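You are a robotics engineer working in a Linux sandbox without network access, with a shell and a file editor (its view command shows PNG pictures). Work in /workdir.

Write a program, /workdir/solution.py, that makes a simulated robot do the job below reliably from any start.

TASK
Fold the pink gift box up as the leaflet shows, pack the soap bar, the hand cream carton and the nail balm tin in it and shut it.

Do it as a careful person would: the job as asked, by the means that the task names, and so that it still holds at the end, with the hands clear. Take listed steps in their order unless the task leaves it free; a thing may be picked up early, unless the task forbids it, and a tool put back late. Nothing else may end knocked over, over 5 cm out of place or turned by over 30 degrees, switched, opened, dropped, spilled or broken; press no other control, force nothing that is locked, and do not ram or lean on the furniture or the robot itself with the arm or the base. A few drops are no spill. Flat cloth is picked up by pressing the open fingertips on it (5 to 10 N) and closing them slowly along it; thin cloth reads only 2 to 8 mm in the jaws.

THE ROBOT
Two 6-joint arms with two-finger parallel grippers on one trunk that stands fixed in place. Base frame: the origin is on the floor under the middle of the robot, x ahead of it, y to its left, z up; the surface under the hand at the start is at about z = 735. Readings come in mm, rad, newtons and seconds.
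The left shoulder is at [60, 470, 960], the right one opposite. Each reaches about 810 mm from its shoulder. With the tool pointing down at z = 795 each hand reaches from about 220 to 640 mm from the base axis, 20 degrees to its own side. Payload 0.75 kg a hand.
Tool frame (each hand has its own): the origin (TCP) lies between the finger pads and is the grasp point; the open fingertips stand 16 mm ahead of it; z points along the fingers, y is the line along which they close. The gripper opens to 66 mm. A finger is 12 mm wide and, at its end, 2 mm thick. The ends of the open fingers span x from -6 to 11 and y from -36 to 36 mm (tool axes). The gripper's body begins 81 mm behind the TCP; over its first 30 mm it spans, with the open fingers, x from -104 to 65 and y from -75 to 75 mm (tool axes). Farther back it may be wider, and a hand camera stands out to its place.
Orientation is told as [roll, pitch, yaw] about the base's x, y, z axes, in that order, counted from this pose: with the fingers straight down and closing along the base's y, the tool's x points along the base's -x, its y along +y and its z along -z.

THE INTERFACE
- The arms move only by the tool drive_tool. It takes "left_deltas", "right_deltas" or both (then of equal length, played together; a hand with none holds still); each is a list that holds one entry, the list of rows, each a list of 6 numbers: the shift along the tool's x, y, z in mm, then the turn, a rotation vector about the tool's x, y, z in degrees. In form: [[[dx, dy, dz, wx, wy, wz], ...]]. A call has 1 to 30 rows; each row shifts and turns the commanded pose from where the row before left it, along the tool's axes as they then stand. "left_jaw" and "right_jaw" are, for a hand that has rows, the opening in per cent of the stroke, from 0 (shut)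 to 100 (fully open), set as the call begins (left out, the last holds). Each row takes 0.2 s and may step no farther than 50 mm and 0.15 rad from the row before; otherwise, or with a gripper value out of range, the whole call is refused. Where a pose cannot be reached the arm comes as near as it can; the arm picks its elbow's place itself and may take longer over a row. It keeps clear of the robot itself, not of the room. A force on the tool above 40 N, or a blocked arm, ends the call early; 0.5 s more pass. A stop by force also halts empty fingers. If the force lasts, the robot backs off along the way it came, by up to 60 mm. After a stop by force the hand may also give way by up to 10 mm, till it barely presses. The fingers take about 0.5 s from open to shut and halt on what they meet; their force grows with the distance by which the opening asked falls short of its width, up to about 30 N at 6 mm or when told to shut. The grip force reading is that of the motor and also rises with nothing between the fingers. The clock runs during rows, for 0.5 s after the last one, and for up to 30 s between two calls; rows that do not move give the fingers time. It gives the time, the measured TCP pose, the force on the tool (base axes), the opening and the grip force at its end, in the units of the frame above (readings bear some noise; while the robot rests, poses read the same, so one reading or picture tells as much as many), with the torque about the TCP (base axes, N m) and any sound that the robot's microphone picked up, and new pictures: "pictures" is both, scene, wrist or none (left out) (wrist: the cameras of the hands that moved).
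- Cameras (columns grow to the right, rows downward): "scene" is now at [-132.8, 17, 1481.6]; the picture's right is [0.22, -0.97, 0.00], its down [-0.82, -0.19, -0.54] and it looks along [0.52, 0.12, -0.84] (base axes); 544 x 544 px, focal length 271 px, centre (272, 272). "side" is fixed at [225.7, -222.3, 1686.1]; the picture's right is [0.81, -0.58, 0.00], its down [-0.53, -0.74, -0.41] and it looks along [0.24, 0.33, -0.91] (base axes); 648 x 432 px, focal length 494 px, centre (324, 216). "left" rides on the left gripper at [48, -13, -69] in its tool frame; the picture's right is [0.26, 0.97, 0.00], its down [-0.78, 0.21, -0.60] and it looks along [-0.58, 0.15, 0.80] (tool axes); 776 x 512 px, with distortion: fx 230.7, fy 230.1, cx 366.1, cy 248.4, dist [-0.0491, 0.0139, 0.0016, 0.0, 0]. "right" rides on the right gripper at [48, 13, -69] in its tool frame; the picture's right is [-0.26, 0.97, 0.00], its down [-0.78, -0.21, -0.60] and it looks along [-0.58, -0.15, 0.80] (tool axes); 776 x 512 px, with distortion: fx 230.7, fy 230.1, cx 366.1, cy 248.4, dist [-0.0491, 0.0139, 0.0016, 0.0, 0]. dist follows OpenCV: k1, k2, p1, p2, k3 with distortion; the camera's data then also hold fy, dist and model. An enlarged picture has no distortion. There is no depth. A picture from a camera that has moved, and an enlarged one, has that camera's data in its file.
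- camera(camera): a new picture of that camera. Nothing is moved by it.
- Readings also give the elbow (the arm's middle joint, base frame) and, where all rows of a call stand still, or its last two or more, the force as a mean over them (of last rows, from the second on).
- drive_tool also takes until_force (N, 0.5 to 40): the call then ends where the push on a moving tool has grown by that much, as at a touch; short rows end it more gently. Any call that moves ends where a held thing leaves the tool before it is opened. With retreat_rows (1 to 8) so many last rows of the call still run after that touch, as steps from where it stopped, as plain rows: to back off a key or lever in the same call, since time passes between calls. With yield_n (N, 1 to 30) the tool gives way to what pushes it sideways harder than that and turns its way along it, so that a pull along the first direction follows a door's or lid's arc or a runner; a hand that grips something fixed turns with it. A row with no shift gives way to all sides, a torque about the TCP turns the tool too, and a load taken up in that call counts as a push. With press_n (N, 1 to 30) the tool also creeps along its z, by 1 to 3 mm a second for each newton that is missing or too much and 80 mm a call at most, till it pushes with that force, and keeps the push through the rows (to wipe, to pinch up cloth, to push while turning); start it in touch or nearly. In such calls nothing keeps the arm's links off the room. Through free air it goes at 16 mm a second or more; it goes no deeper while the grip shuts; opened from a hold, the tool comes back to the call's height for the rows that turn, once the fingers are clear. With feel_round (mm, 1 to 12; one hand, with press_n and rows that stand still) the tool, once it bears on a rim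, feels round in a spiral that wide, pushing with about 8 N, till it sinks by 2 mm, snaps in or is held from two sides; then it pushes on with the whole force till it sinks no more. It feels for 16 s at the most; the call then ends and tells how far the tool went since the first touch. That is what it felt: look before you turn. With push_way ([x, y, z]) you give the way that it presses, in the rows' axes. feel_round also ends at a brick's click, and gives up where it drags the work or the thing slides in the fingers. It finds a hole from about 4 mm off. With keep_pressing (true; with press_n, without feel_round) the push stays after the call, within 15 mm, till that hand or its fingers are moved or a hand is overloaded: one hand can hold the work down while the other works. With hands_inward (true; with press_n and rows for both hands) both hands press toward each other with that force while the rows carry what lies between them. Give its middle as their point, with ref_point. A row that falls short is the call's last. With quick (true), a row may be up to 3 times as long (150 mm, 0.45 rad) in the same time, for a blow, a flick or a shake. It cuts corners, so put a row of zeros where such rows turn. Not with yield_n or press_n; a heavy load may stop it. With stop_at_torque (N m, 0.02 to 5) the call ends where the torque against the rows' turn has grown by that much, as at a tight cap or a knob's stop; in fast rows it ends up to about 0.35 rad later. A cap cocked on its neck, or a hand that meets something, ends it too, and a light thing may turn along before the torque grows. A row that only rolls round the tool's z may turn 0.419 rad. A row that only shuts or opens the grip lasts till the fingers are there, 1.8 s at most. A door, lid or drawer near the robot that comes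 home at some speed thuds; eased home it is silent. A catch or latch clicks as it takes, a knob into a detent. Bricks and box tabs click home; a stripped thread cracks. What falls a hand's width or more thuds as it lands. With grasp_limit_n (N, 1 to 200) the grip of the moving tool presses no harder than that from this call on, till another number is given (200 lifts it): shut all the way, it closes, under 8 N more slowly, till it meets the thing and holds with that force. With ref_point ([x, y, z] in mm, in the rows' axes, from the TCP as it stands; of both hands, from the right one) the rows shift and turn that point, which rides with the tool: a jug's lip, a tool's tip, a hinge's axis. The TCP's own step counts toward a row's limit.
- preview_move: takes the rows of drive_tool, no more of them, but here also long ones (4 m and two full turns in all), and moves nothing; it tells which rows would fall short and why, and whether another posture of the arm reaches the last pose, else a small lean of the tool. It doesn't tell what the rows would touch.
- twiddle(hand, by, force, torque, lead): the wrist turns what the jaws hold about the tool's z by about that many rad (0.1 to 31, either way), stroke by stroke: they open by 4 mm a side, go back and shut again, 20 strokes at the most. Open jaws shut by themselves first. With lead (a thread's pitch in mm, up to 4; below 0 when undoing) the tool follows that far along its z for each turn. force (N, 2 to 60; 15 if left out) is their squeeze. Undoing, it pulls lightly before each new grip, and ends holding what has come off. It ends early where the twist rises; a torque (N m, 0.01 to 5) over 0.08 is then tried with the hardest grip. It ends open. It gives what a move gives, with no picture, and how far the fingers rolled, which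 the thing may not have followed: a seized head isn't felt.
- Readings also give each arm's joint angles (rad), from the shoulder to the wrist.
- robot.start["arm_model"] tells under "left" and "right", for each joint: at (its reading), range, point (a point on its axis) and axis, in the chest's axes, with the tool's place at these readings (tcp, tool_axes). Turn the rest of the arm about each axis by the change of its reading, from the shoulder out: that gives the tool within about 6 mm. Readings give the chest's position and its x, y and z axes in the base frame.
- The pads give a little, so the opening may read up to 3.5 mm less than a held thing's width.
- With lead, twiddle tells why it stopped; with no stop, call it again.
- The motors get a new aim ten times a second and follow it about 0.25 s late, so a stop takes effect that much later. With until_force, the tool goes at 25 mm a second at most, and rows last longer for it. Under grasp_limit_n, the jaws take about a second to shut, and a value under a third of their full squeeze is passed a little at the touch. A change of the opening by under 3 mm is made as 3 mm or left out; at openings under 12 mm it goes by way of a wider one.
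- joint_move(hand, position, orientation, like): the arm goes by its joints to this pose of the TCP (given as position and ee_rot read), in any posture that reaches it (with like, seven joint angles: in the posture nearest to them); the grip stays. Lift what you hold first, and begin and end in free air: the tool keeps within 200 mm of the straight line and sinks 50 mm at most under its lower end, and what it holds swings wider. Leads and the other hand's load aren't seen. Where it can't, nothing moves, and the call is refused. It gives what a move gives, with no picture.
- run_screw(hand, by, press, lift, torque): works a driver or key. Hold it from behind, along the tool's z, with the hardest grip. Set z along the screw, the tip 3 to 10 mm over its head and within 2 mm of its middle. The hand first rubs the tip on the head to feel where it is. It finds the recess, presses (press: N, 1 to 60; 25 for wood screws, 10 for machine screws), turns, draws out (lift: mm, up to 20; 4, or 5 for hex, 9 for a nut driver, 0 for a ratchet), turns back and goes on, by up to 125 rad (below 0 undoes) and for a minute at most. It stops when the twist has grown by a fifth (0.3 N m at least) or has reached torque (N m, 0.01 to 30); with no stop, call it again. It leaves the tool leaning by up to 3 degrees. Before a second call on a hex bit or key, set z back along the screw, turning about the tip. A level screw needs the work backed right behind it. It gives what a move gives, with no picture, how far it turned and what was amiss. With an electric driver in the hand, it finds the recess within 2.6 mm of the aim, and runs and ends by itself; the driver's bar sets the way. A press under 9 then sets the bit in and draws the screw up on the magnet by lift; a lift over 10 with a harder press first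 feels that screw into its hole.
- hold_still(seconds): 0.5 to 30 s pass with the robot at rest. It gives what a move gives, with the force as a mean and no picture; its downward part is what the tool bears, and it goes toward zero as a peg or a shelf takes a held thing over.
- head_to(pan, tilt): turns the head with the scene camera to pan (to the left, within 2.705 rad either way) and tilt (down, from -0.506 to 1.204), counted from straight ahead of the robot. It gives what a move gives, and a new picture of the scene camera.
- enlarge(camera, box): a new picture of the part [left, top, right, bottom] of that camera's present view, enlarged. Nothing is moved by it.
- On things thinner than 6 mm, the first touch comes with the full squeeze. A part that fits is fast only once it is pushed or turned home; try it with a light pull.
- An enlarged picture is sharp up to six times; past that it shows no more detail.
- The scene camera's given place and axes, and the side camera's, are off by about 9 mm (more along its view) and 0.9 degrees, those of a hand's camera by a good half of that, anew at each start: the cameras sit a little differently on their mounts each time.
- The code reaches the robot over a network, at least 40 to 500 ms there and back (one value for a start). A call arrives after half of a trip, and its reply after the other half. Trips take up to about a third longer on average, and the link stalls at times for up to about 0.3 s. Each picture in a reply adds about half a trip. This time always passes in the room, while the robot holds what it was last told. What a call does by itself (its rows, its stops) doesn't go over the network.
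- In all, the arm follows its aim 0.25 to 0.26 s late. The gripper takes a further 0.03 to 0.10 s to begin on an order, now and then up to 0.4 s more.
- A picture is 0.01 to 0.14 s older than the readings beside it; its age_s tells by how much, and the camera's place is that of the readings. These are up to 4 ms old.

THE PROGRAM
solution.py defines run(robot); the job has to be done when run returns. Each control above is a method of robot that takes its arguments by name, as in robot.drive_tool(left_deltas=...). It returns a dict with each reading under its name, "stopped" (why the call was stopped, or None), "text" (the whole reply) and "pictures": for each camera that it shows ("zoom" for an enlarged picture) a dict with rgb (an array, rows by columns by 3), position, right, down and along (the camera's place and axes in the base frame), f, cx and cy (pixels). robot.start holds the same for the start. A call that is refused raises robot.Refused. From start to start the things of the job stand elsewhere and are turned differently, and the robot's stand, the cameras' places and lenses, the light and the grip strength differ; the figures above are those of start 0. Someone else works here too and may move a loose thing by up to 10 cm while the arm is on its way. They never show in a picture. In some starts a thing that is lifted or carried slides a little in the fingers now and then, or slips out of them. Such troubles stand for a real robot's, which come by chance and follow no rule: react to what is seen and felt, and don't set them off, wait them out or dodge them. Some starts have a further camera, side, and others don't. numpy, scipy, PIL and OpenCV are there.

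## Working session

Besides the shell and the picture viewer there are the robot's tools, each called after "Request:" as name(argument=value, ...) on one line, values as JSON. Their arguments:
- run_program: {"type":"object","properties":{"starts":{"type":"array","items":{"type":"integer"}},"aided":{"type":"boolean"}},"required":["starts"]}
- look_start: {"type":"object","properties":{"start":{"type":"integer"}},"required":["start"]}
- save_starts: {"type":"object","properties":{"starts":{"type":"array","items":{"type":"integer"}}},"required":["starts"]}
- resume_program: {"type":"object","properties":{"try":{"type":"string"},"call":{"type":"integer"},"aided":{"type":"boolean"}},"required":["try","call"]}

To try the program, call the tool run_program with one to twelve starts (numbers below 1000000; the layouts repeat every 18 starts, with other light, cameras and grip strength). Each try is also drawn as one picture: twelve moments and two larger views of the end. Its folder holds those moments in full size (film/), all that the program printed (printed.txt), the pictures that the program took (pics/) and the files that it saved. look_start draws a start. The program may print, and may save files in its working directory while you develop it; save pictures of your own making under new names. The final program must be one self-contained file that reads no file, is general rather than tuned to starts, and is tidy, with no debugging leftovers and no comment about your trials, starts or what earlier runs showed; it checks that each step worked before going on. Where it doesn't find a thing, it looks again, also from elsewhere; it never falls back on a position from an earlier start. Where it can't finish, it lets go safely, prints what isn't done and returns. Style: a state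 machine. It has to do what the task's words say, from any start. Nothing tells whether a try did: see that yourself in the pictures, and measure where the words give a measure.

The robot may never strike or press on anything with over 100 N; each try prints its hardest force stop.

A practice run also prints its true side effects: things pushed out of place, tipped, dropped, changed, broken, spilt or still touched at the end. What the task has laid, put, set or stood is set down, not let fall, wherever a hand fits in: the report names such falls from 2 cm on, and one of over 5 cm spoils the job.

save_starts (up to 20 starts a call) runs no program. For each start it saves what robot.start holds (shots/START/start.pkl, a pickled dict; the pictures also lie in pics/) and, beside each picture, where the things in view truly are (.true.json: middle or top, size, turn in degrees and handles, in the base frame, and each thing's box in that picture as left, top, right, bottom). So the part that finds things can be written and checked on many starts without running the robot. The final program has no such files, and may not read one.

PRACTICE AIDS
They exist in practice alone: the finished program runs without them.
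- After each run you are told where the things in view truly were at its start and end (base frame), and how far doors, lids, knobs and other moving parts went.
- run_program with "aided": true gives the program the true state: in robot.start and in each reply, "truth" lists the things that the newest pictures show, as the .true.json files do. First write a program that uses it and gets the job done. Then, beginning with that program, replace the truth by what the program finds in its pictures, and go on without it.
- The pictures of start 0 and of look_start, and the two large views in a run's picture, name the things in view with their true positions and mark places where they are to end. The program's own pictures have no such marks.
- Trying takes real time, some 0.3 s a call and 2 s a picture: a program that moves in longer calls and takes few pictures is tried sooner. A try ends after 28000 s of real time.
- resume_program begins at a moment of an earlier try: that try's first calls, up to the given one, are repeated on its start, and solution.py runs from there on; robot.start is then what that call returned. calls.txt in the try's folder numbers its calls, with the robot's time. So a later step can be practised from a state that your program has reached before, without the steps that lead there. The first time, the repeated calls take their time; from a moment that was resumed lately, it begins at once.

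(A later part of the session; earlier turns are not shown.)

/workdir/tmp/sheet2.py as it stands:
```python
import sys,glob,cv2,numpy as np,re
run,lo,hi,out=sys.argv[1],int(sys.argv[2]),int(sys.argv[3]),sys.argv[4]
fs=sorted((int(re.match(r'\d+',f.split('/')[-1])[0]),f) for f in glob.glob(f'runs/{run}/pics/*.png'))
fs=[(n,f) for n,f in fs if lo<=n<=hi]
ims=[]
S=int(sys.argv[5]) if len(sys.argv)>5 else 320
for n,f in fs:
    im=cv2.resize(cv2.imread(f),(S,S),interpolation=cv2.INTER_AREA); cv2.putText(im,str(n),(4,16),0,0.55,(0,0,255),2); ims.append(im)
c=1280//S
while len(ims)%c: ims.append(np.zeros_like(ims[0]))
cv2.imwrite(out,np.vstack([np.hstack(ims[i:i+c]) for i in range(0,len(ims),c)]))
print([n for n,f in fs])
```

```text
truly, parts that move: pink gift box front wall turns from 90 (shut) to 0 (open) degrees: -0 at the start, -0 to 89.7 on the way, 89.5 at the end; pink gift box left side turns from 90 (shut) to 0 (open) degrees: -0 at the start, -0 to 149 on the way, 90.5 at the end; pink gift box wall top turns from 90 (shut) to 0 (open) degrees: -0 at the start, -0 to 99.9 on the way, 88.4 at the end; pink gift box left front ear turns from 90 (shut) to 0 (open) degrees: -0 at the start, -27.7 to 148.5 on the way, 89.6 at the end; pink gift box inner wall turns from 90 (shut) to 0 (open) degrees: -0 at the start, -0 to 96.7 on the way, 90.8 at the end; pink gift box back wall turns from 90 (shut) to 0 (open) degrees: -0 at the start, -4.9 to 90.5 on the way, 87.7 at the end; pink gift box left back ear turns from 90 (shut) to 0 (open) degrees: 0 at the start, -27.7 to 147.8 on the way, 89.5 at the end; pink gift box right side turns from 90 (shut) to 0 (open) degrees: -0 at the start, -0 to 145 on the way, 90.3 at the end
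The box is folded, packed and shut.

start 130: the program ran to its end; ended at 2301 s after 1102 calls; force stops 0; side effects: none; picture: runs/084_start130/film.png
truly, at the start (base frame, mm): pink gift box middle [326.0, 68.0, 736.0], turned -54.0 degrees; soap bar middle [514.0, -47.0, 750.0], turned -150.0 degrees; pink gift box inside top [327.0, 68.0, 737.0], turned -54.0 degrees; hand cream carton middle [452.0, -125.0, 750.0], turned -68.0 degrees; nail balm tin middle [551.0, -129.0, 749.0], turned -156.0 degrees; pink gift box back wall middle [396.0, 117.0, 736.0], turned to -0.0 degrees (shut 90.0, open 0.0); pink gift box left side middle [261.0, 159.0, 736.0], turned to 0.0 degrees (shut 90.0, open 0.0); pink gift box left back ear middle [330.0, 208.0, 736.0], turned to 0.0 degrees (shut 90.0, open 0.0); pink gift box right front ear middle [321.0, -74.0, 736.0], turned to 0.1 degrees (shut 90.0, open 0.0); pink gift box front wall middle [256.0, 17.0, 736.0], turned to -0.0 degrees (shut 90.0, open 0.0); gift goods tray middle [500.0, -103.0, 741.0], turned -156.0 degrees; pink gift box left front ear middle [191.0, 108.0, 736.0], turned to 0.0 degrees (shut 90.0, open 0.0); pink gift box lid middle [462.0, 165.0, 736.0], turned to 0.0 degrees (shut 90.0, open 0.0); pink gift box left lid wing middle [406.0, 250.0, 736.0], turned to 0.0 degrees (shut 90.0, open 0.0); pink gift box right side middle [391.0, -24.0, 736.0], turned to -0.1 degrees (shut 90.0, open 0.0); pink gift box wall top middle [233.0, 1.0, 736.0], turned to 0.0 degrees (shut 90.0, open 0.0)
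truly, at the end (base frame, mm): pink gift box middle [336.0, 65.0, 736.0], turned -44.0 degrees; soap bar middle [309.0, 93.0, 747.0], turned -45.0 degrees; pink gift box inside top [337.0, 66.0, 737.0], turned -44.0 degrees; hand cream carton middle [343.0, 60.0, 747.0], turned 45.0 degrees; nail balm tin middle [372.0, 30.0, 746.0], turned -78.0 degrees; pink gift box left back ear middle [335.0, 146.0, 761.0], turned to 89.5 degrees (shut 90.0, open 0.0); pink gift box left lid wing middle [279.0, 124.0, 768.0], turned to 92.1 degrees (shut 90.0, open 0.0); pink gift box left side middle [275.0, 125.0, 762.0], turned to 90.7 degrees (shut 90.0, open 0.0); gift box leaflet middle [669.0, 375.0, 868.0], turned -61.0 degrees; pink gift box back wall middle [378.0, 108.0, 762.0], turned to 87.7 degrees (shut 90.0, open 0.0); pink gift box lid middle [340.0, 69.0, 788.0], turned to 92.6 degrees (shut 90.0, open 0.0); pink gift box left front ear middle [255.0, 63.0, 761.0], turned to 89.6 degrees (shut 90.0, open 0.0); pink gift box right back ear middle [418.0, 65.0, 762.0], turned to 89.5 degrees (shut 90.0, open 0.0); pink gift box wall top middle [296.0, 24.0, 788.0], turned to 89.4 degrees (shut 90.0, open 0.0); gift goods tray middle [499.0, -107.0, 739.0], turned -154.0 degrees
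truly, parts that move: pink gift box back wall turns from 90 (shut) to 0 (open) degrees: -0 at the start, -3 to 90.5 on the way, 87.7 at the end; pink gift box left side turns from 90 (shut) to 0 (open) degrees: 0 at the start, 0 to 148 on the way, 90.7 at the end; pink gift box left back ear turns from 90 (shut) to 0 (open) degrees: 0 at the start, -25.1 to 147 on the way, 89.5 at the end; pink gift box right front ear turns from 90 (shut) to 0 (open) degrees: 0.1 at the start, -10 to 149.7 on the way, 89.6 at the end; pink gift box front wall turns from 90 (shut) to 0 (open) degrees: -0 at the start, -2.3 to 90 on the way, 89.5 at the end; pink gift box left front ear turns from 90 (shut) to 0 (open) degrees: 0 at the start, -25.1 to 146.4 on the way, 89.6 at the end; pink gift box lid turns from 90 (shut) to 0 (open) degrees: 0 at the start, -0.4 to 92.7 on the way, 92.6 at the end; pink gift box left lid wing turns from 90 (shut) to 0 (open) degrees: 0 at the start, 0 to 155 on the way, 92.1 at the end
The box is folded, packed and shut.

start 131: the program ran to its end; ended at 2239 s after 985 calls; force stops 0; side effects: none; picture: runs/084_start131/film.png
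truly, at the start (base frame, mm): pink gift box middle [344.0, 34.0, 736.0], turned -71.0 degrees; soap bar middle [568.0, -235.0, 749.0], turned 152.0 degrees; pink gift box inside top [345.0, 34.0, 737.0], turned -71.0 degrees; hand cream carton middle [470.0, -223.0, 749.0], turned -126.0 degrees; nail balm tin middle [518.0, -309.0, 748.0], turned 146.0 degrees; pink gift box back wall middle [425.0, 62.0, 736.0], turned to -0.0 degrees (shut 90.0, open 0.0); pink gift box front wall middle [263.0, 6.0, 736.0], turned to -0.0 degrees (shut 90.0, open 0.0); pink gift box left side middle [307.0, 140.0, 736.0], turned to -0.0 degrees (shut 90.0, open 0.0); pink gift box right side middle [380.0, -72.0, 736.0], turned to -0.0 degrees (shut 90.0, open 0.0); pink gift box wall top middle [236.0, -4.0, 736.0], turned to -0.0 degrees (shut 90.0, open 0.0); pink gift box left back ear middle [387.0, 167.0, 736.0], turned to 0.0 degrees (shut 90.0, open 0.0); pink gift box left front ear middle [225.0, 111.0, 736.0], turned to -0.0 degrees (shut 90.0, open 0.0); pink gift box right back ear middle [460.0, -44.0, 736.0], turned to 0.0 degrees (shut 90.0, open 0.0); pink gift box inner wall middle [209.0, -13.0, 736.0], turned to -0.0 degrees (shut 90.0, open 0.0); pink gift box right front ear middle [298.0, -100.0, 736.0], turned to -0.0 degrees (shut 90.0, open 0.0); pink gift box lid middle [502.0, 89.0, 736.0], turned to -0.0 degrees (shut 90.0, open 0.0)
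truly, at the end (base frame, mm): pink gift box middle [326.0, 29.0, 736.0], turned -38.0 degrees; soap bar middle [360.0, 4.0, 747.0], turned -38.0 degrees; pink gift box inside top [327.0, 30.0, 737.0], turned -38.0 degrees; hand cream carton middle [322.0, 36.0, 747.0], turned -128.0 degrees; nail balm tin middle [289.0, 62.0, 746.0], turned -5.0 degrees; gift goods tray middle [513.0, -252.0, 739.0], turned 146.0 degrees; pink gift box left back ear middle [315.0, 110.0, 761.0], turned to 89.5 degrees (shut 90.0, open 0.0); pink gift box left lid wing middle [263.0, 81.0, 768.0], turned to 91.6 degrees (shut 90.0, open 0.0); pink gift box left side middle [258.0, 82.0, 762.0], turned to 90.5 degrees (shut 90.0, open 0.0); pink gift box back wall middle [363.0, 77.0, 762.0], turned to 87.7 degrees (shut 90.0, open 0.0); pink gift box lid middle [330.0, 34.0, 787.0], turned to 92.8 degrees (shut 90.0, open 0.0); pink gift box right front ear middle [336.0, -51.0, 762.0], turned to 89.6 degrees (shut 90.0, open 0.0)
truly, parts that move: pink gift box back wall turns from 90 (shut) to 0 (open) degrees: -0 at the start, -2.4 to 90.5 on the way, 87.7 at the end; pink gift box front wall turns from 90 (shut) to 0 (open) degrees: -0 at the start, -0 to 90.5 on the way, 89.5 at the end; pink gift box left side turns from 90 (shut) to 0 (open) degrees: -0 at the start, -0 to 150.9 on the way, 90.5 at the end; pink gift box right side turns from 90 (shut) to 0 (open) degrees: -0 at the start, -0 to 147.6 on the way, 89.4 at the end; pink gift box wall top turns from 90 (shut) to 0 (open) degrees: -0 at the start, -0 to 102.8 on the way, 87.6 at the end; pink gift box left back ear turns from 90 (shut) to 0 (open) degrees: 0 at the start, -31.7 to 148.2 on the way, 89.5 at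 the end; pink gift box left front ear turns from 90 (shut) to 0 (open) degrees: -0 at the start, -31.8 to 148.5 on the way, 89.6 at the end; pink gift box right back ear turns from 90 (shut) to 0 (open) degrees: 0 at the start, -24.1 to 150.1 on the way, 89.5 at the end
The box is folded, packed and shut.

start 132: the program ran to its end; ended at 2197 s after 979 calls; force stops 0; side effects: none; picture: runs/084_start132/film.png
truly, at the start (base frame, mm): pink gift box middle [333.0, 71.0, 736.0], turned -55.0 degrees; soap bar middle [610.0, -45.0, 749.0], turned -149.0 degrees; pink gift box inside top [334.0, 72.0, 737.0], turned -55.0 degrees; hand cream carton middle [549.0, -123.0, 749.0], turned -67.0 degrees; nail balm tin middle [648.0, -127.0, 748.0], turned -155.0 degrees; pink gift box back wall middle [404.0, 120.0, 736.0], turned to -0.0 degrees (shut 90.0, open 0.0); pink gift box left side middle [269.0, 163.0, 736.0], turned to -0.0 degrees (shut 90.0, open 0.0); pink gift box front wall middle [263.0, 22.0, 736.0], turned to -0.0 degrees (shut 90.0, open 0.0); pink gift box left back ear middle [339.0, 211.0, 736.0], turned to 0.0 degrees (shut 90.0, open 0.0); pink gift box right side middle [398.0, -21.0, 736.0], turned to -0.0 degrees (shut 90.0, open 0.0); pink gift box wall top middle [240.0, 5.0, 736.0], turned to -0.0 degrees (shut 90.0, open 0.0); pink gift box right back ear middle [467.0, 28.0, 736.0], turned to 0.0 degrees (shut 90.0, open 0.0); pink gift box right front ear middle [327.0, -70.0, 736.0], turned to -0.0 degrees (shut 90.0, open 0.0); pink gift box left front ear middle [199.0, 113.0, 736.0], turned to -0.0 degrees (shut 90.0, open 0.0); pink gift box lid middle [471.0, 167.0, 736.0], turned to -0.0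 degrees (shut 90.0, open 0.0); pink gift box inner wall middle [217.0, -11.0, 736.0], turned to -0.0 degrees (shut 90.0, open 0.0)
truly, at the end (base frame, mm): pink gift box middle [341.0, 73.0, 736.0], turned -59.0 degrees; soap bar middle [328.0, 108.0, 747.0], turned -60.0 degrees; pink gift box inside top [342.0, 73.0, 737.0], turned -59.0 degrees; hand cream carton middle [349.0, 67.0, 747.0], turned -150.0 degrees; nail balm tin middle [369.0, 32.0, 746.0], turned -64.0 degrees; pink gift box left back ear middle [360.0, 152.0, 761.0], turned to 89.6 degrees (shut 90.0, open 0.0); pink gift box left lid wing middle [301.0, 143.0, 769.0], turned to 95.9 degrees (shut 90.0, open 0.0); pink gift box left side middle [297.0, 146.0, 762.0], turned to 91.4 degrees (shut 90.0, open 0.0); pink gift box back wall middle [393.0, 104.0, 762.0], turned to 87.7 degrees (shut 90.0, open 0.0); pink gift box lid middle [346.0, 76.0, 788.0], turned to 92.5 degrees (shut 90.0, open 0.0); pink gift box left front ear middle [263.0, 91.0, 761.0], turned to 89.6 degrees (shut 90.0, open 0.0); pink gift box wall top middle [292.0, 43.0, 788.0], turned to 87.1 degrees (shut 90.0, open 0.0); gift box leaflet middle [711.0, 312.0, 868.0], turned -50.0 degrees; pink gift box lid flap middle [297.0, 46.0, 766.0], turned to 87.4 degrees (shut 90.0, open 0.0); pink gift box inner wall middle [294.0, 44.0, 763.0], turned to 92.1 degrees (shut 90.0, open 0.0); pink gift box front wall middle [290.0, 42.0, 762.0], turned to 89.5 degrees (shut 90.0, open 0.0)
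truly, parts that move: pink gift box back wall turns from 90 (shut) to 0 (open) degrees: -0 at the start, -1.6 to 90.5 on the way, 87.7 at the end; pink gift box left side turns from 90 (shut) to 0 (open) degrees: -0 at the start, -0 to 148.1 on the way, 91.4 at the end; pink gift box front wall turns from 90 (shut) to 0 (open) degrees: -0 at the start, -0.9 to 89.8 on the way, 89.5 at the end; pink gift box left back ear turns from 90 (shut) to 0 (open) degrees: 0 at the start, -25.5 to 147.7 on the way, 89.6 at the end; pink gift box right side turns from 90 (shut) to 0 (open) degrees: -0 at the start, -0 to 144.5 on the way, 89.2 at the end; pink gift box wall top turns from 90 (shut) to 0 (open) degrees: -0 at the start, -0.2 to 99.6 on the way, 87.1 at the end; pink gift box right back ear turns from 90 (shut) to 0 (open) degrees: 0 at the start, -9 to 148.5 on the way, 89.5 at the end; pink gift box right front ear turns from 90 (shut) to 0 (open) degrees: -0 at the start, -8.3 to 147.1 on the way, 89.6 at the end
The box is folded, packed and shut.

start 133: the program ran to its end; ended at 1996 s after 783 calls; force stops 0; side effects: none; picture: runs/084_start133/film.png
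truly, at the start (base frame, mm): pink gift box middle [329.0, 217.0, 736.0], turned -31.0 degrees; soap bar middle [606.0, 38.0, 749.0], turned 174.0 degrees; pink gift box inside top [330.0, 218.0, 737.0], turned -31.0 degrees; hand cream carton middle [510.0, 13.0, 749.0], turned -104.0 degrees; nail balm tin middle [587.0, -50.0, 748.0], turned 168.0 degrees; pink gift box back wall middle [373.0, 291.0, 736.0], turned to -0.0 degrees (shut 90.0, open 0.0); pink gift box left back ear middle [276.0, 347.0, 736.0], turned to 0.0 degrees (shut 90.0, open 0.0); pink gift box lid middle [415.0, 362.0, 736.0], turned to -0.0 degrees (shut 90.0, open 0.0); pink gift box left side middle [233.0, 275.0, 736.0], turned to -0.0 degrees (shut 90.0, open 0.0); pink gift box right back ear middle [469.0, 234.0, 736.0], turned to 0.0 degrees (shut 90.0, open 0.0); pink gift box right side middle [426.0, 160.0, 736.0], turned to -0.0 degrees (shut 90.0, open 0.0); pink gift box inner wall middle [257.0, 95.0, 736.0], turned to -0.0 degrees (shut 90.0, open 0.0); pink gift box left lid wing middle [329.0, 416.0, 736.0], turned to 0.0 degrees (shut 90.0, open 0.0); pink gift box front wall middle [285.0, 144.0, 736.0], turned to -0.0 degrees (shut 90.0, open 0.0); pink gift box right lid wing middle [504.0, 313.0, 736.0], turned to 0.0 degrees (shut 90.0, open 0.0); pink gift box right front ear middle [381.0, 86.0, 736.0], turned to -0.0 degrees (shut 90.0, open 0.0)
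truly, at the end (base frame, mm): pink gift box middle [339.0, 207.0, 736.0], turned -28.0 degrees; soap bar middle [606.0, 38.0, 749.0], turned 174.0 degrees; pink gift box inside top [339.0, 208.0, 737.0], turned -28.0 degrees; hand cream carton middle [511.0, 13.0, 749.0], turned -104.0 degrees; nail balm tin middle [587.0, -50.0, 748.0], turned 168.0 degrees; pink gift box left lid wing middle [329.0, 405.0, 747.0], turned to 0.5 degrees (shut 90.0, open 0.0); pink gift box lid flap middle [453.0, 423.0, 756.0], turned to 0.3 degrees (shut 90.0, open 0.0); pink gift box left back ear middle [315.0, 287.0, 762.0], turned to 85.9 degrees (shut 90.0, open 0.0); pink gift box lid middle [417.0, 355.0, 746.0], turned to 5.0 degrees (shut 90.0, open 0.0); pink gift box back wall middle [379.0, 283.0, 737.0], turned to 2.7 degrees (shut 90.0, open 0.0); pink gift box left side middle [262.0, 248.0, 762.0], turned to 89.4 degrees (shut 90.0, open 0.0); pink gift box right back ear middle [421.0, 236.0, 762.0], turned to 76.2 degrees (shut 90.0, open 0.0); pink gift box right lid wing middle [508.0, 310.0, 746.0], turned to 0.1 degrees (shut 90.0, open 0.0); pink gift box wall top middle [312.0, 156.0, 788.0], turned to 89.2 degrees (shut 90.0, open 0.0); pink gift box left front ear middle [261.0, 183.0, 762.0], turned to 89.6 degrees (shut 90.0, open 0.0); pink gift box inner wall middle [313.0, 159.0, 762.0], turned to 90.0 degrees (shut 90.0, open 0.0)
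truly, parts that move: pink gift box back wall turns from 90 (shut) to 0 (open) degrees: -0 at the start, -1.4 to 21.3 on the way, 2.7 at the end; pink gift box left back ear turns from 90 (shut) to 0 (open) degrees: 0 at the start, -27.7 to 147.1 on the way, 85.9 at the end; pink gift box lid turns from 90 (shut) to 0 (open) degrees: -0 at the start, -0.1 to 5.3 on the way, 5 at the end; pink gift box left side turns from 90 (shut) to 0 (open) degrees: -0 at the start, -0 to 149.3 on the way, 89.4 at the end; pink gift box right back ear turns from 90 (shut) to 0 (open) degrees: 0 at the start, -8.5 to 148.2 on the way, 76.2 at the end; pink gift box right side turns from 90 (shut) to 0 (open) degrees: -0 at the start, -0 to 144.4 on the way, 90.2 at the end; pink gift box inner wall turns from 90 (shut) to 0 (open) degrees: -0 at the start, -0 to 103.7 on the way, 90 at the end; pink gift box left lid wing turns from 90 (shut) to 0 (open) degrees: 0 at the start, 0 to 1 on the way, 0.5 at the end
Not done: the back wall, the lid's wings and flap, setting the box upright, packing the gifts, shutting the lid (a step kept failing).
```

```bash
cd /workdir; n=$(ls runs/084_start133/pics | grep png | sed 's/_.*//' | sort -n | tail -46 | head -1); m=$(ls runs/084_start133/pics | grep png | sed 's/_.*//' | sort -n | tail -31 | head -1); python3 tmp/sheet2.py 084_start133 $n $m tmp/s133.png 320; n=$(ls runs/084_start125/pics | grep png | sed 's/_.*//' | sort -n | tail -60 | head -1);  ls runs/084_start125/pics | grep png | sed 's/_.*//' | sort -n | tail -70 | tr '\n' ' '; sed -n '/^class Lead/,/^def drag/p' src/h_moves.py; ls -l --time-style=full-iso runs/084_start*/printed.txt | awk '{print $7,$9}'
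```

```text
[653, 655, 669, 670, 671, 672, 674, 691, 692, 693, 694, 697, 705, 706, 710, 724]
774 776 810 811 813 868 869 871 889 890 893 916 917 919 931 932 934 945 946 955 956 957 960 969 970 971 973 977 978 979 980 983 993 994 1003 1004 1005 1006 1008 1017 1018 1027 1028 1029 1030 1031 1033 1043 1044 1045 1046 1047 1049 1056 1066 1093 1094 1096 1097 1098 1100 1110 1120 1121 1122 1142 1150 1151 1152 1153 class Lead(Move):
    """Clamps an upright panel from above and leads the box through states; it dwells between two legs."""

    def __init__(self, what, grips, legs, pitches, speed):
        self.legs, self.speed, self.outcomes = legs, speed, legs[-1][-1:]
        states = [legs[0][0]] + legs[0][::max(1, len(legs[0]) // 5)] + [legs[0][-1]] + [legs[-1][-1]] * 2
        ways = []
        for (name, y, effort), pitch, flip in product(grips, pitches, FLIPS):
            grip = (name, (side_of(name) * 122, y), -side_of(name) * X_AXIS, pitch, flip)
            poses = [clamp(state, *grip) for state in states]
            poses[0], poses[-1] = drawn_back(poses[0], 42), drawn_back(poses[-1], 42)
            ways.append(Way(poses, [20, 20] + [2] * (len(poses) - 4) + [16, 16], effort + (pitch / max(pitches)) ** 2,
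                            grip=grip))
        super().__init__(what, ways, [Stage.of(state, [grip[0] for grip in grips]) for state in states])

    @classmethod
    def swivel(cls, box, ear, top):
        """Swings an ear inward round its crease, well past square."""
        wall, angle = PANELS[ear][0], box.angles[ear]
        square = box.bent({wall: min(90, box.angles[wall])})
        legs = [[square.bent({ear: between}) for between in np.linspace(*leg)[1:]] for leg in ((angle, top, 16), (top, 88, 6))]
        move = cls("fold the " + ear, [(ear, -94 if "front" in ear else 94, 0)], [[box] + legs[0], legs[1]],
                   range(-30, 31, 10), 22)
        spots = Pin.ways_to((-68, -35, 0, 35, 68), (-150, -90, 0, 90, 150)) \
            + Pin.ways_to((-side_of(ear) * HALF_X,), (-35, 0, 35), on_wall=True, effort=4)
        move.helpers = [(Pin(spots, move.stages, 8), slice(None))]
        return move

    @classmethod
    def by_wall(cls, what, *legs, walls=SIDES):
        """Leads the box by a side wall, which it holds square, and just clear of the table, which would twist it in the jaws."""
        box, last = legs[0][0], legs[-1][-1]
        square = {wall: 91 for wall in walls if box.angles[wall] > 60}
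        legs = [[state.bent(square).at(state.pose.shifted(2.5 * UP)) for state in leg] for leg in legs]
        legs[0][0], legs[-1][-1] = box, last.bent(square)
        move = cls(what, [(wall, y, (y / 30) ** 2) for wall in square for y in (-15, 0, 15)], legs, range(-50, 51, 10), 14)
        move.outcomes = [last.bent(dict.fromkeys(square, 87)), last]
        return move

    @classmethod
    def square(cls, box, wall):
        return cls.by_wall("square a side wall", [box, box], [box, box], walls=[wall])

    @classmethod
    def tip_forward(cls, box, top):
        """Bends the front crease by tipping the box forward onto its front wall."""
        states = [box.at(pivot(vec(0, -HALF_Y, CARD / 2), X_AXIS, angle)).bent({"front": max(angle, box.angles["front"])})
                  for angle in np.linspace(0, top, 8)]
        back = [state.bent({"front": max(state.angles["front"], 0.54 * top)}) for state in states[::-1]]
        return cls.by_wall("raise the front wall", states, back)

    @classmethod
    def rock(cls, what, box, *angles):
        """Rocks the box about its back crease, through these angles of its floor."""
        angles = (box.angles["floor"],) + angles
        return cls.by_wall(what, *[[box.bent({"floor": angle, "back": max(angle, box.angles["back"])})
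                                    for angle in np.linspace(first, last, 8)] for first, last in zip(angles, angles[1:])])

    def perform(self, job, plan, pin=None):
        arm = plan.arm
        if pin:
            pin.move.perform(job, pin)
        job.approach(plan)
        job.move(arm, plan.poses[1], speed=10, free=True)
        job.settle(arm, plan.poses[1], 2, 3)
        job.move(arm, jaw=0, rest=2, grasp_limit_n=FULL_GRIP)
        job.probe(arm, "clamped")
        for leg in self.legs:
            poses = [plan.place @ clamp(state, *plan.way.grip) for state in leg[1:]]
            job.move(arm, *poses, speed=self.speed)
            if not pin:
                job.settle(arm, poses[-1], 2, 3)
            job.probe(arm, "leg")
            if leg is not self.legs[-1]:
                job.wait(DWELL)
        job.move(arm, jaw=16)
        job.move(arm, plan.poses[-1], speed=12)
        if pin:
            pin.move.release(job, pin)


def drag(box, lane, tray):
04:14:57.046243005 runs/084_start124/printed.txt
04:25:46.910274072 runs/084_start125/printed.txt
04:06:48.470219648 runs/084_start126/printed.txt
04:01:39.442204874 runs/084_start127/printed.txt
04:06:06.226217628 runs/084_start128/printed.txt
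04:01:40.618204931 runs/084_start129/printed.txt
04:07:12.018220774 runs/084_start130/printed.txt
04:01:33.502204590 runs/084_start131/printed.txt
04:00:34.254201758 runs/084_start132/printed.txt
03:53:17.050180857 runs/084_start133/printed.txt
```

View /workdir/tmp/s133.png

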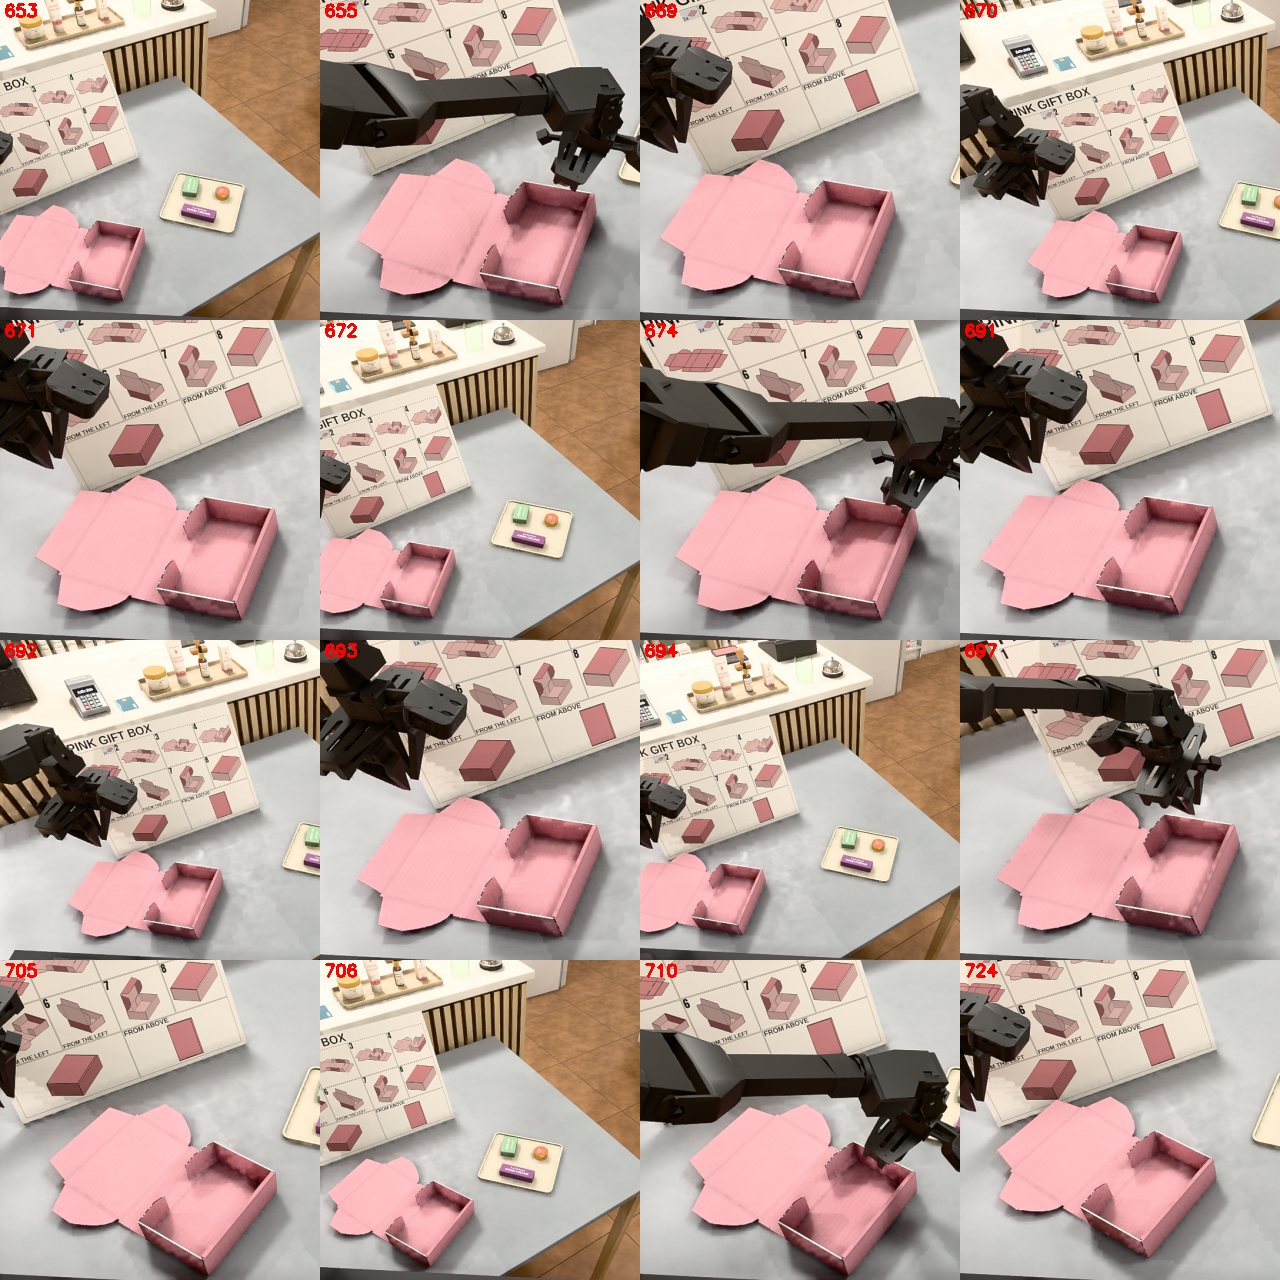

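```bash
cd /workdir; python3 tmp/sheet2.py 084_start125 1043 1151 tmp/s125.png 256; ls runs/084_start133/film; python3 - <<'EOF'
import cv2,glob,numpy as np
fs=sorted(glob.glob('/workdir/runs/084_start133/film/*'))
ims=[cv2.resize(cv2.imread(f)[170:370,120:340],(320,290)) for f in fs[8:12]]
cv2.imwrite('/workdir/tmp/a.png',np.vstack([np.hstack(ims),cv2.imread('/workdir/tmp/s125.png')]))
EOF
sed -n '/^def clamp/,/^class Fold/p' src/h_moves.py; sed -n '/^def drag/,/^class Curl/p' src/h_moves.py; grep -n "def finger_corners" -A10 src/d_finger.py; sed -n '/^class Carton/,/def points/p' src/e_box.py
```

```text
[1043, 1044, 1045, 1046, 1047, 1049, 1056, 1066, 1093, 1094, 1096, 1097, 1098, 1100, 1110, 1120, 1121, 1122, 1142, 1150, 1151]
00_0s.png
01_50s.png
02_105s.png
03_177s.png
04_282s.png
05_449s.png
06_690s.png
07_860s.png
08_1059s.png
09_1321s.png
10_1634s.png
11_1996s.png
def clamp(box, name, spot, inward, pitch, flip):
    """The tool pose with a fingertip on each face of a panel, pointing along `inward` turned by the pitch."""
    frame = box.frame(name)
    normal = frame.R[:, 2]
    return tool_pose(frame(vec(*spot, 0)), turn(normal, pitch) @ axes_of(frame.R @ inward, flip * normal))


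def press_on(box, name, spot, R, finger, gap):
    """The tool pose at which one finger, with its tip over a spot, just touches a panel's outer face."""
    frame, edges = box.frame(name), PANEL_EDGES[name]
    pose = tool_pose(frame(vec(*spot, 0)), R, TIP + (0, finger * (gap / 2 + 0.4), 0))
    skin = (frame.inv() @ pose)((SKIN + (0, gap / 2, 0)) * (1, finger, 1) if gap else SHUT_SKIN)
    over = (skin[:, :2] @ edges[:, :2].T + edges[:, 2] < 0).all(1)
    return pose.shifted(-frame.R[:, 2] * (skin[over, 2].max() + CARD / 2))


def pad(finger, gap, depth=0.0):
    """The point of a finger's inner face that lies `depth` behind its tip."""
    return TIP + (0, finger * (gap / 2 - 0.4 + 0.095 * depth), -depth)


class Pin(Move):
    """Bears on the box with shut fingers, clear of all that stands up in the given stages."""

    def __init__(self, ways, stages, force):
        points = np.vstack([stage.everything for stage in stages])
        points = points[np.unique(np.round(points / 3), axis=0, return_index=True)[1]]
        super().__init__("hold the box down", ways, [Stage(points[points[:, 2] > CARD + 2])] * 2)
        self.force = force

    @staticmethod
    def way(touch, effort):
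        return Way([drawn_back(touch, 25).shifted(8 * UP), touch.shifted(5 * UP)], 0, effort, touch=touch)

    @classmethod
    @lru_cache(None)
    def ways_to(cls, xs, ys, on_wall=False, effort=0.0):
        """Ways to set the fingertips on a flat panel, or the fingers' flank on a side wall."""
        ways = []
        for lean, azimuth, yaw in product((0, 15, 27, 38, 48, 60), range(0, 360, 30), range(0, 360, 45)):
            R = axes_of(pointing(azimuth, lean), pointing(yaw))
            skin = (SHUT_SKIN - TIP) @ R.T
            for x in xs:
                if -np.sign(x) * R[0, 2] > 0.5 if on_wall else lean < 50 and (lean or not azimuth):
                    flank = skin[np.abs(12 - np.sign(x) * skin[:, 0]) < 1.2] if on_wall else skin
                    tip = vec(x, 0, HEIGHT + 1 if on_wall else CARD) - flank[flank[:, 2].argmin()]
                    ways += [cls.way(tool_pose(tip + y * Y_AXIS, R), effort + (lean / (70 if on_wall else 40)) ** 2)
                             for y in ys]
        return ways

    @classmethod
    def behind(cls, stages):
        xs = (-65, -30, 30, 65)
        return cls(cls.ways_to(xs, (30, 85)) + cls.ways_to(xs, (150,), effort=3), stages, 11)

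    def perform(self, job, plan):
        job.approach(plan)
        arm, touch = plan.arm, plan.place @ plan.way.touch
        job.move(arm, touch.shifted(7 * UP), free=True)
        if touch(TIP)[2] > TABLE + 20:
            job.settle(arm, touch.shifted(4 * UP), 0.9)
        job.move(arm, touch.shifted(0.5 * UP), speed=2, rest=0)
        job.press(arm, self.force)

    def release(self, job, plan):
        job.move(plan.arm, plan.poses[1], speed=3, push=NO_PUSH, rest=0)
        job.move(plan.arm, plan.poses[0])


class Fold(Move):
def drag(box, lane, tray):
    """The move that takes the box along a free lane. A tray that lies on the blank is held back by its far side."""
    move = Lead.by_wall("move the box", [box] + [box.at(place) for place in lane + lane[-1:]])
    move.swept = move.swept[:0]
    if tray:
        touches = [(tray.shifted(2.5 * UP) @ way.touch, way.effort) for way in Pin.ways_to((-74, 0, 74), (-84, 0, 84))]
        aways = cdist([touch(TIP) for touch, _ in touches], box.points()[::3]).min(1)
        pin = Pin([Pin.way(touch, effort + (80 / away) ** 2) for (touch, effort), away in zip(touches, aways)], move.stages, 6)
        pin.meets = ("tray",)
        move.helpers = [(pin, slice(None))]
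    return move


def curled(box, front, curl):
    return box.bent({"front": front, "rim": min(90, curl), "inner": max(0, curl - 90)})


class Curl(Move):
5:def finger_corners(finger, gap=FULL_GAP, length=34.0):
6-    """Corners of the last `length` mm of a finger (+1 or -1) in the tool frame, the tip's four first."""
7-    tip = [(x, y, 0) for y in (-0.42, 1.29) for x in (-1.37, 8.33)]
8-    flare = [(-0.35, 0.095), (0.24, 0.095), (-0.377, 0.43), (0.206, 0.43)]
9-    root = [(x + dx * length, y + dy * length, -length) for (x, y, _), (dx, dy) in zip(tip, flare)]
10-    return (np.array(tip + root) + (0, gap / 2, 16)) * (1, finger, 1)
11-
12-
13-def steepest(profile, offsets):
14-    """Per row: the height and the interpolated place of the profile's peak."""
15-    best = profile.argmax(1)
class Carton:
    """The box: its place and the angle of each crease, from 0 (flat) to 90 degrees (folded).

    The floor's angle is that by which the box is rocked back onto its lid."""

    def __init__(self, pose, angles=None):
        self.pose = pose
        self.angles = dict(angles or dict.fromkeys(PANELS, 0.0))
        self.frames = {None: pose @ Pose(UP * CARD / 2)}

    def bent(self, changes):
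        return Carton(self.pose, {**self.angles, **changes})

    def at(self, pose):
        return Carton(pose, self.angles)

    def frame(self, name):
        """Takes a panel's points of the flat blank to where they are now."""
        if name not in self.frames:
            parent, point, axis, _ = PANELS[name]
            self.frames[name] = self.frame(parent) @ pivot(vec(*point, 0), vec(*axis, 0), self.angles[name])
        return self.frames[name]

    def points(self, names=PANELS):
```

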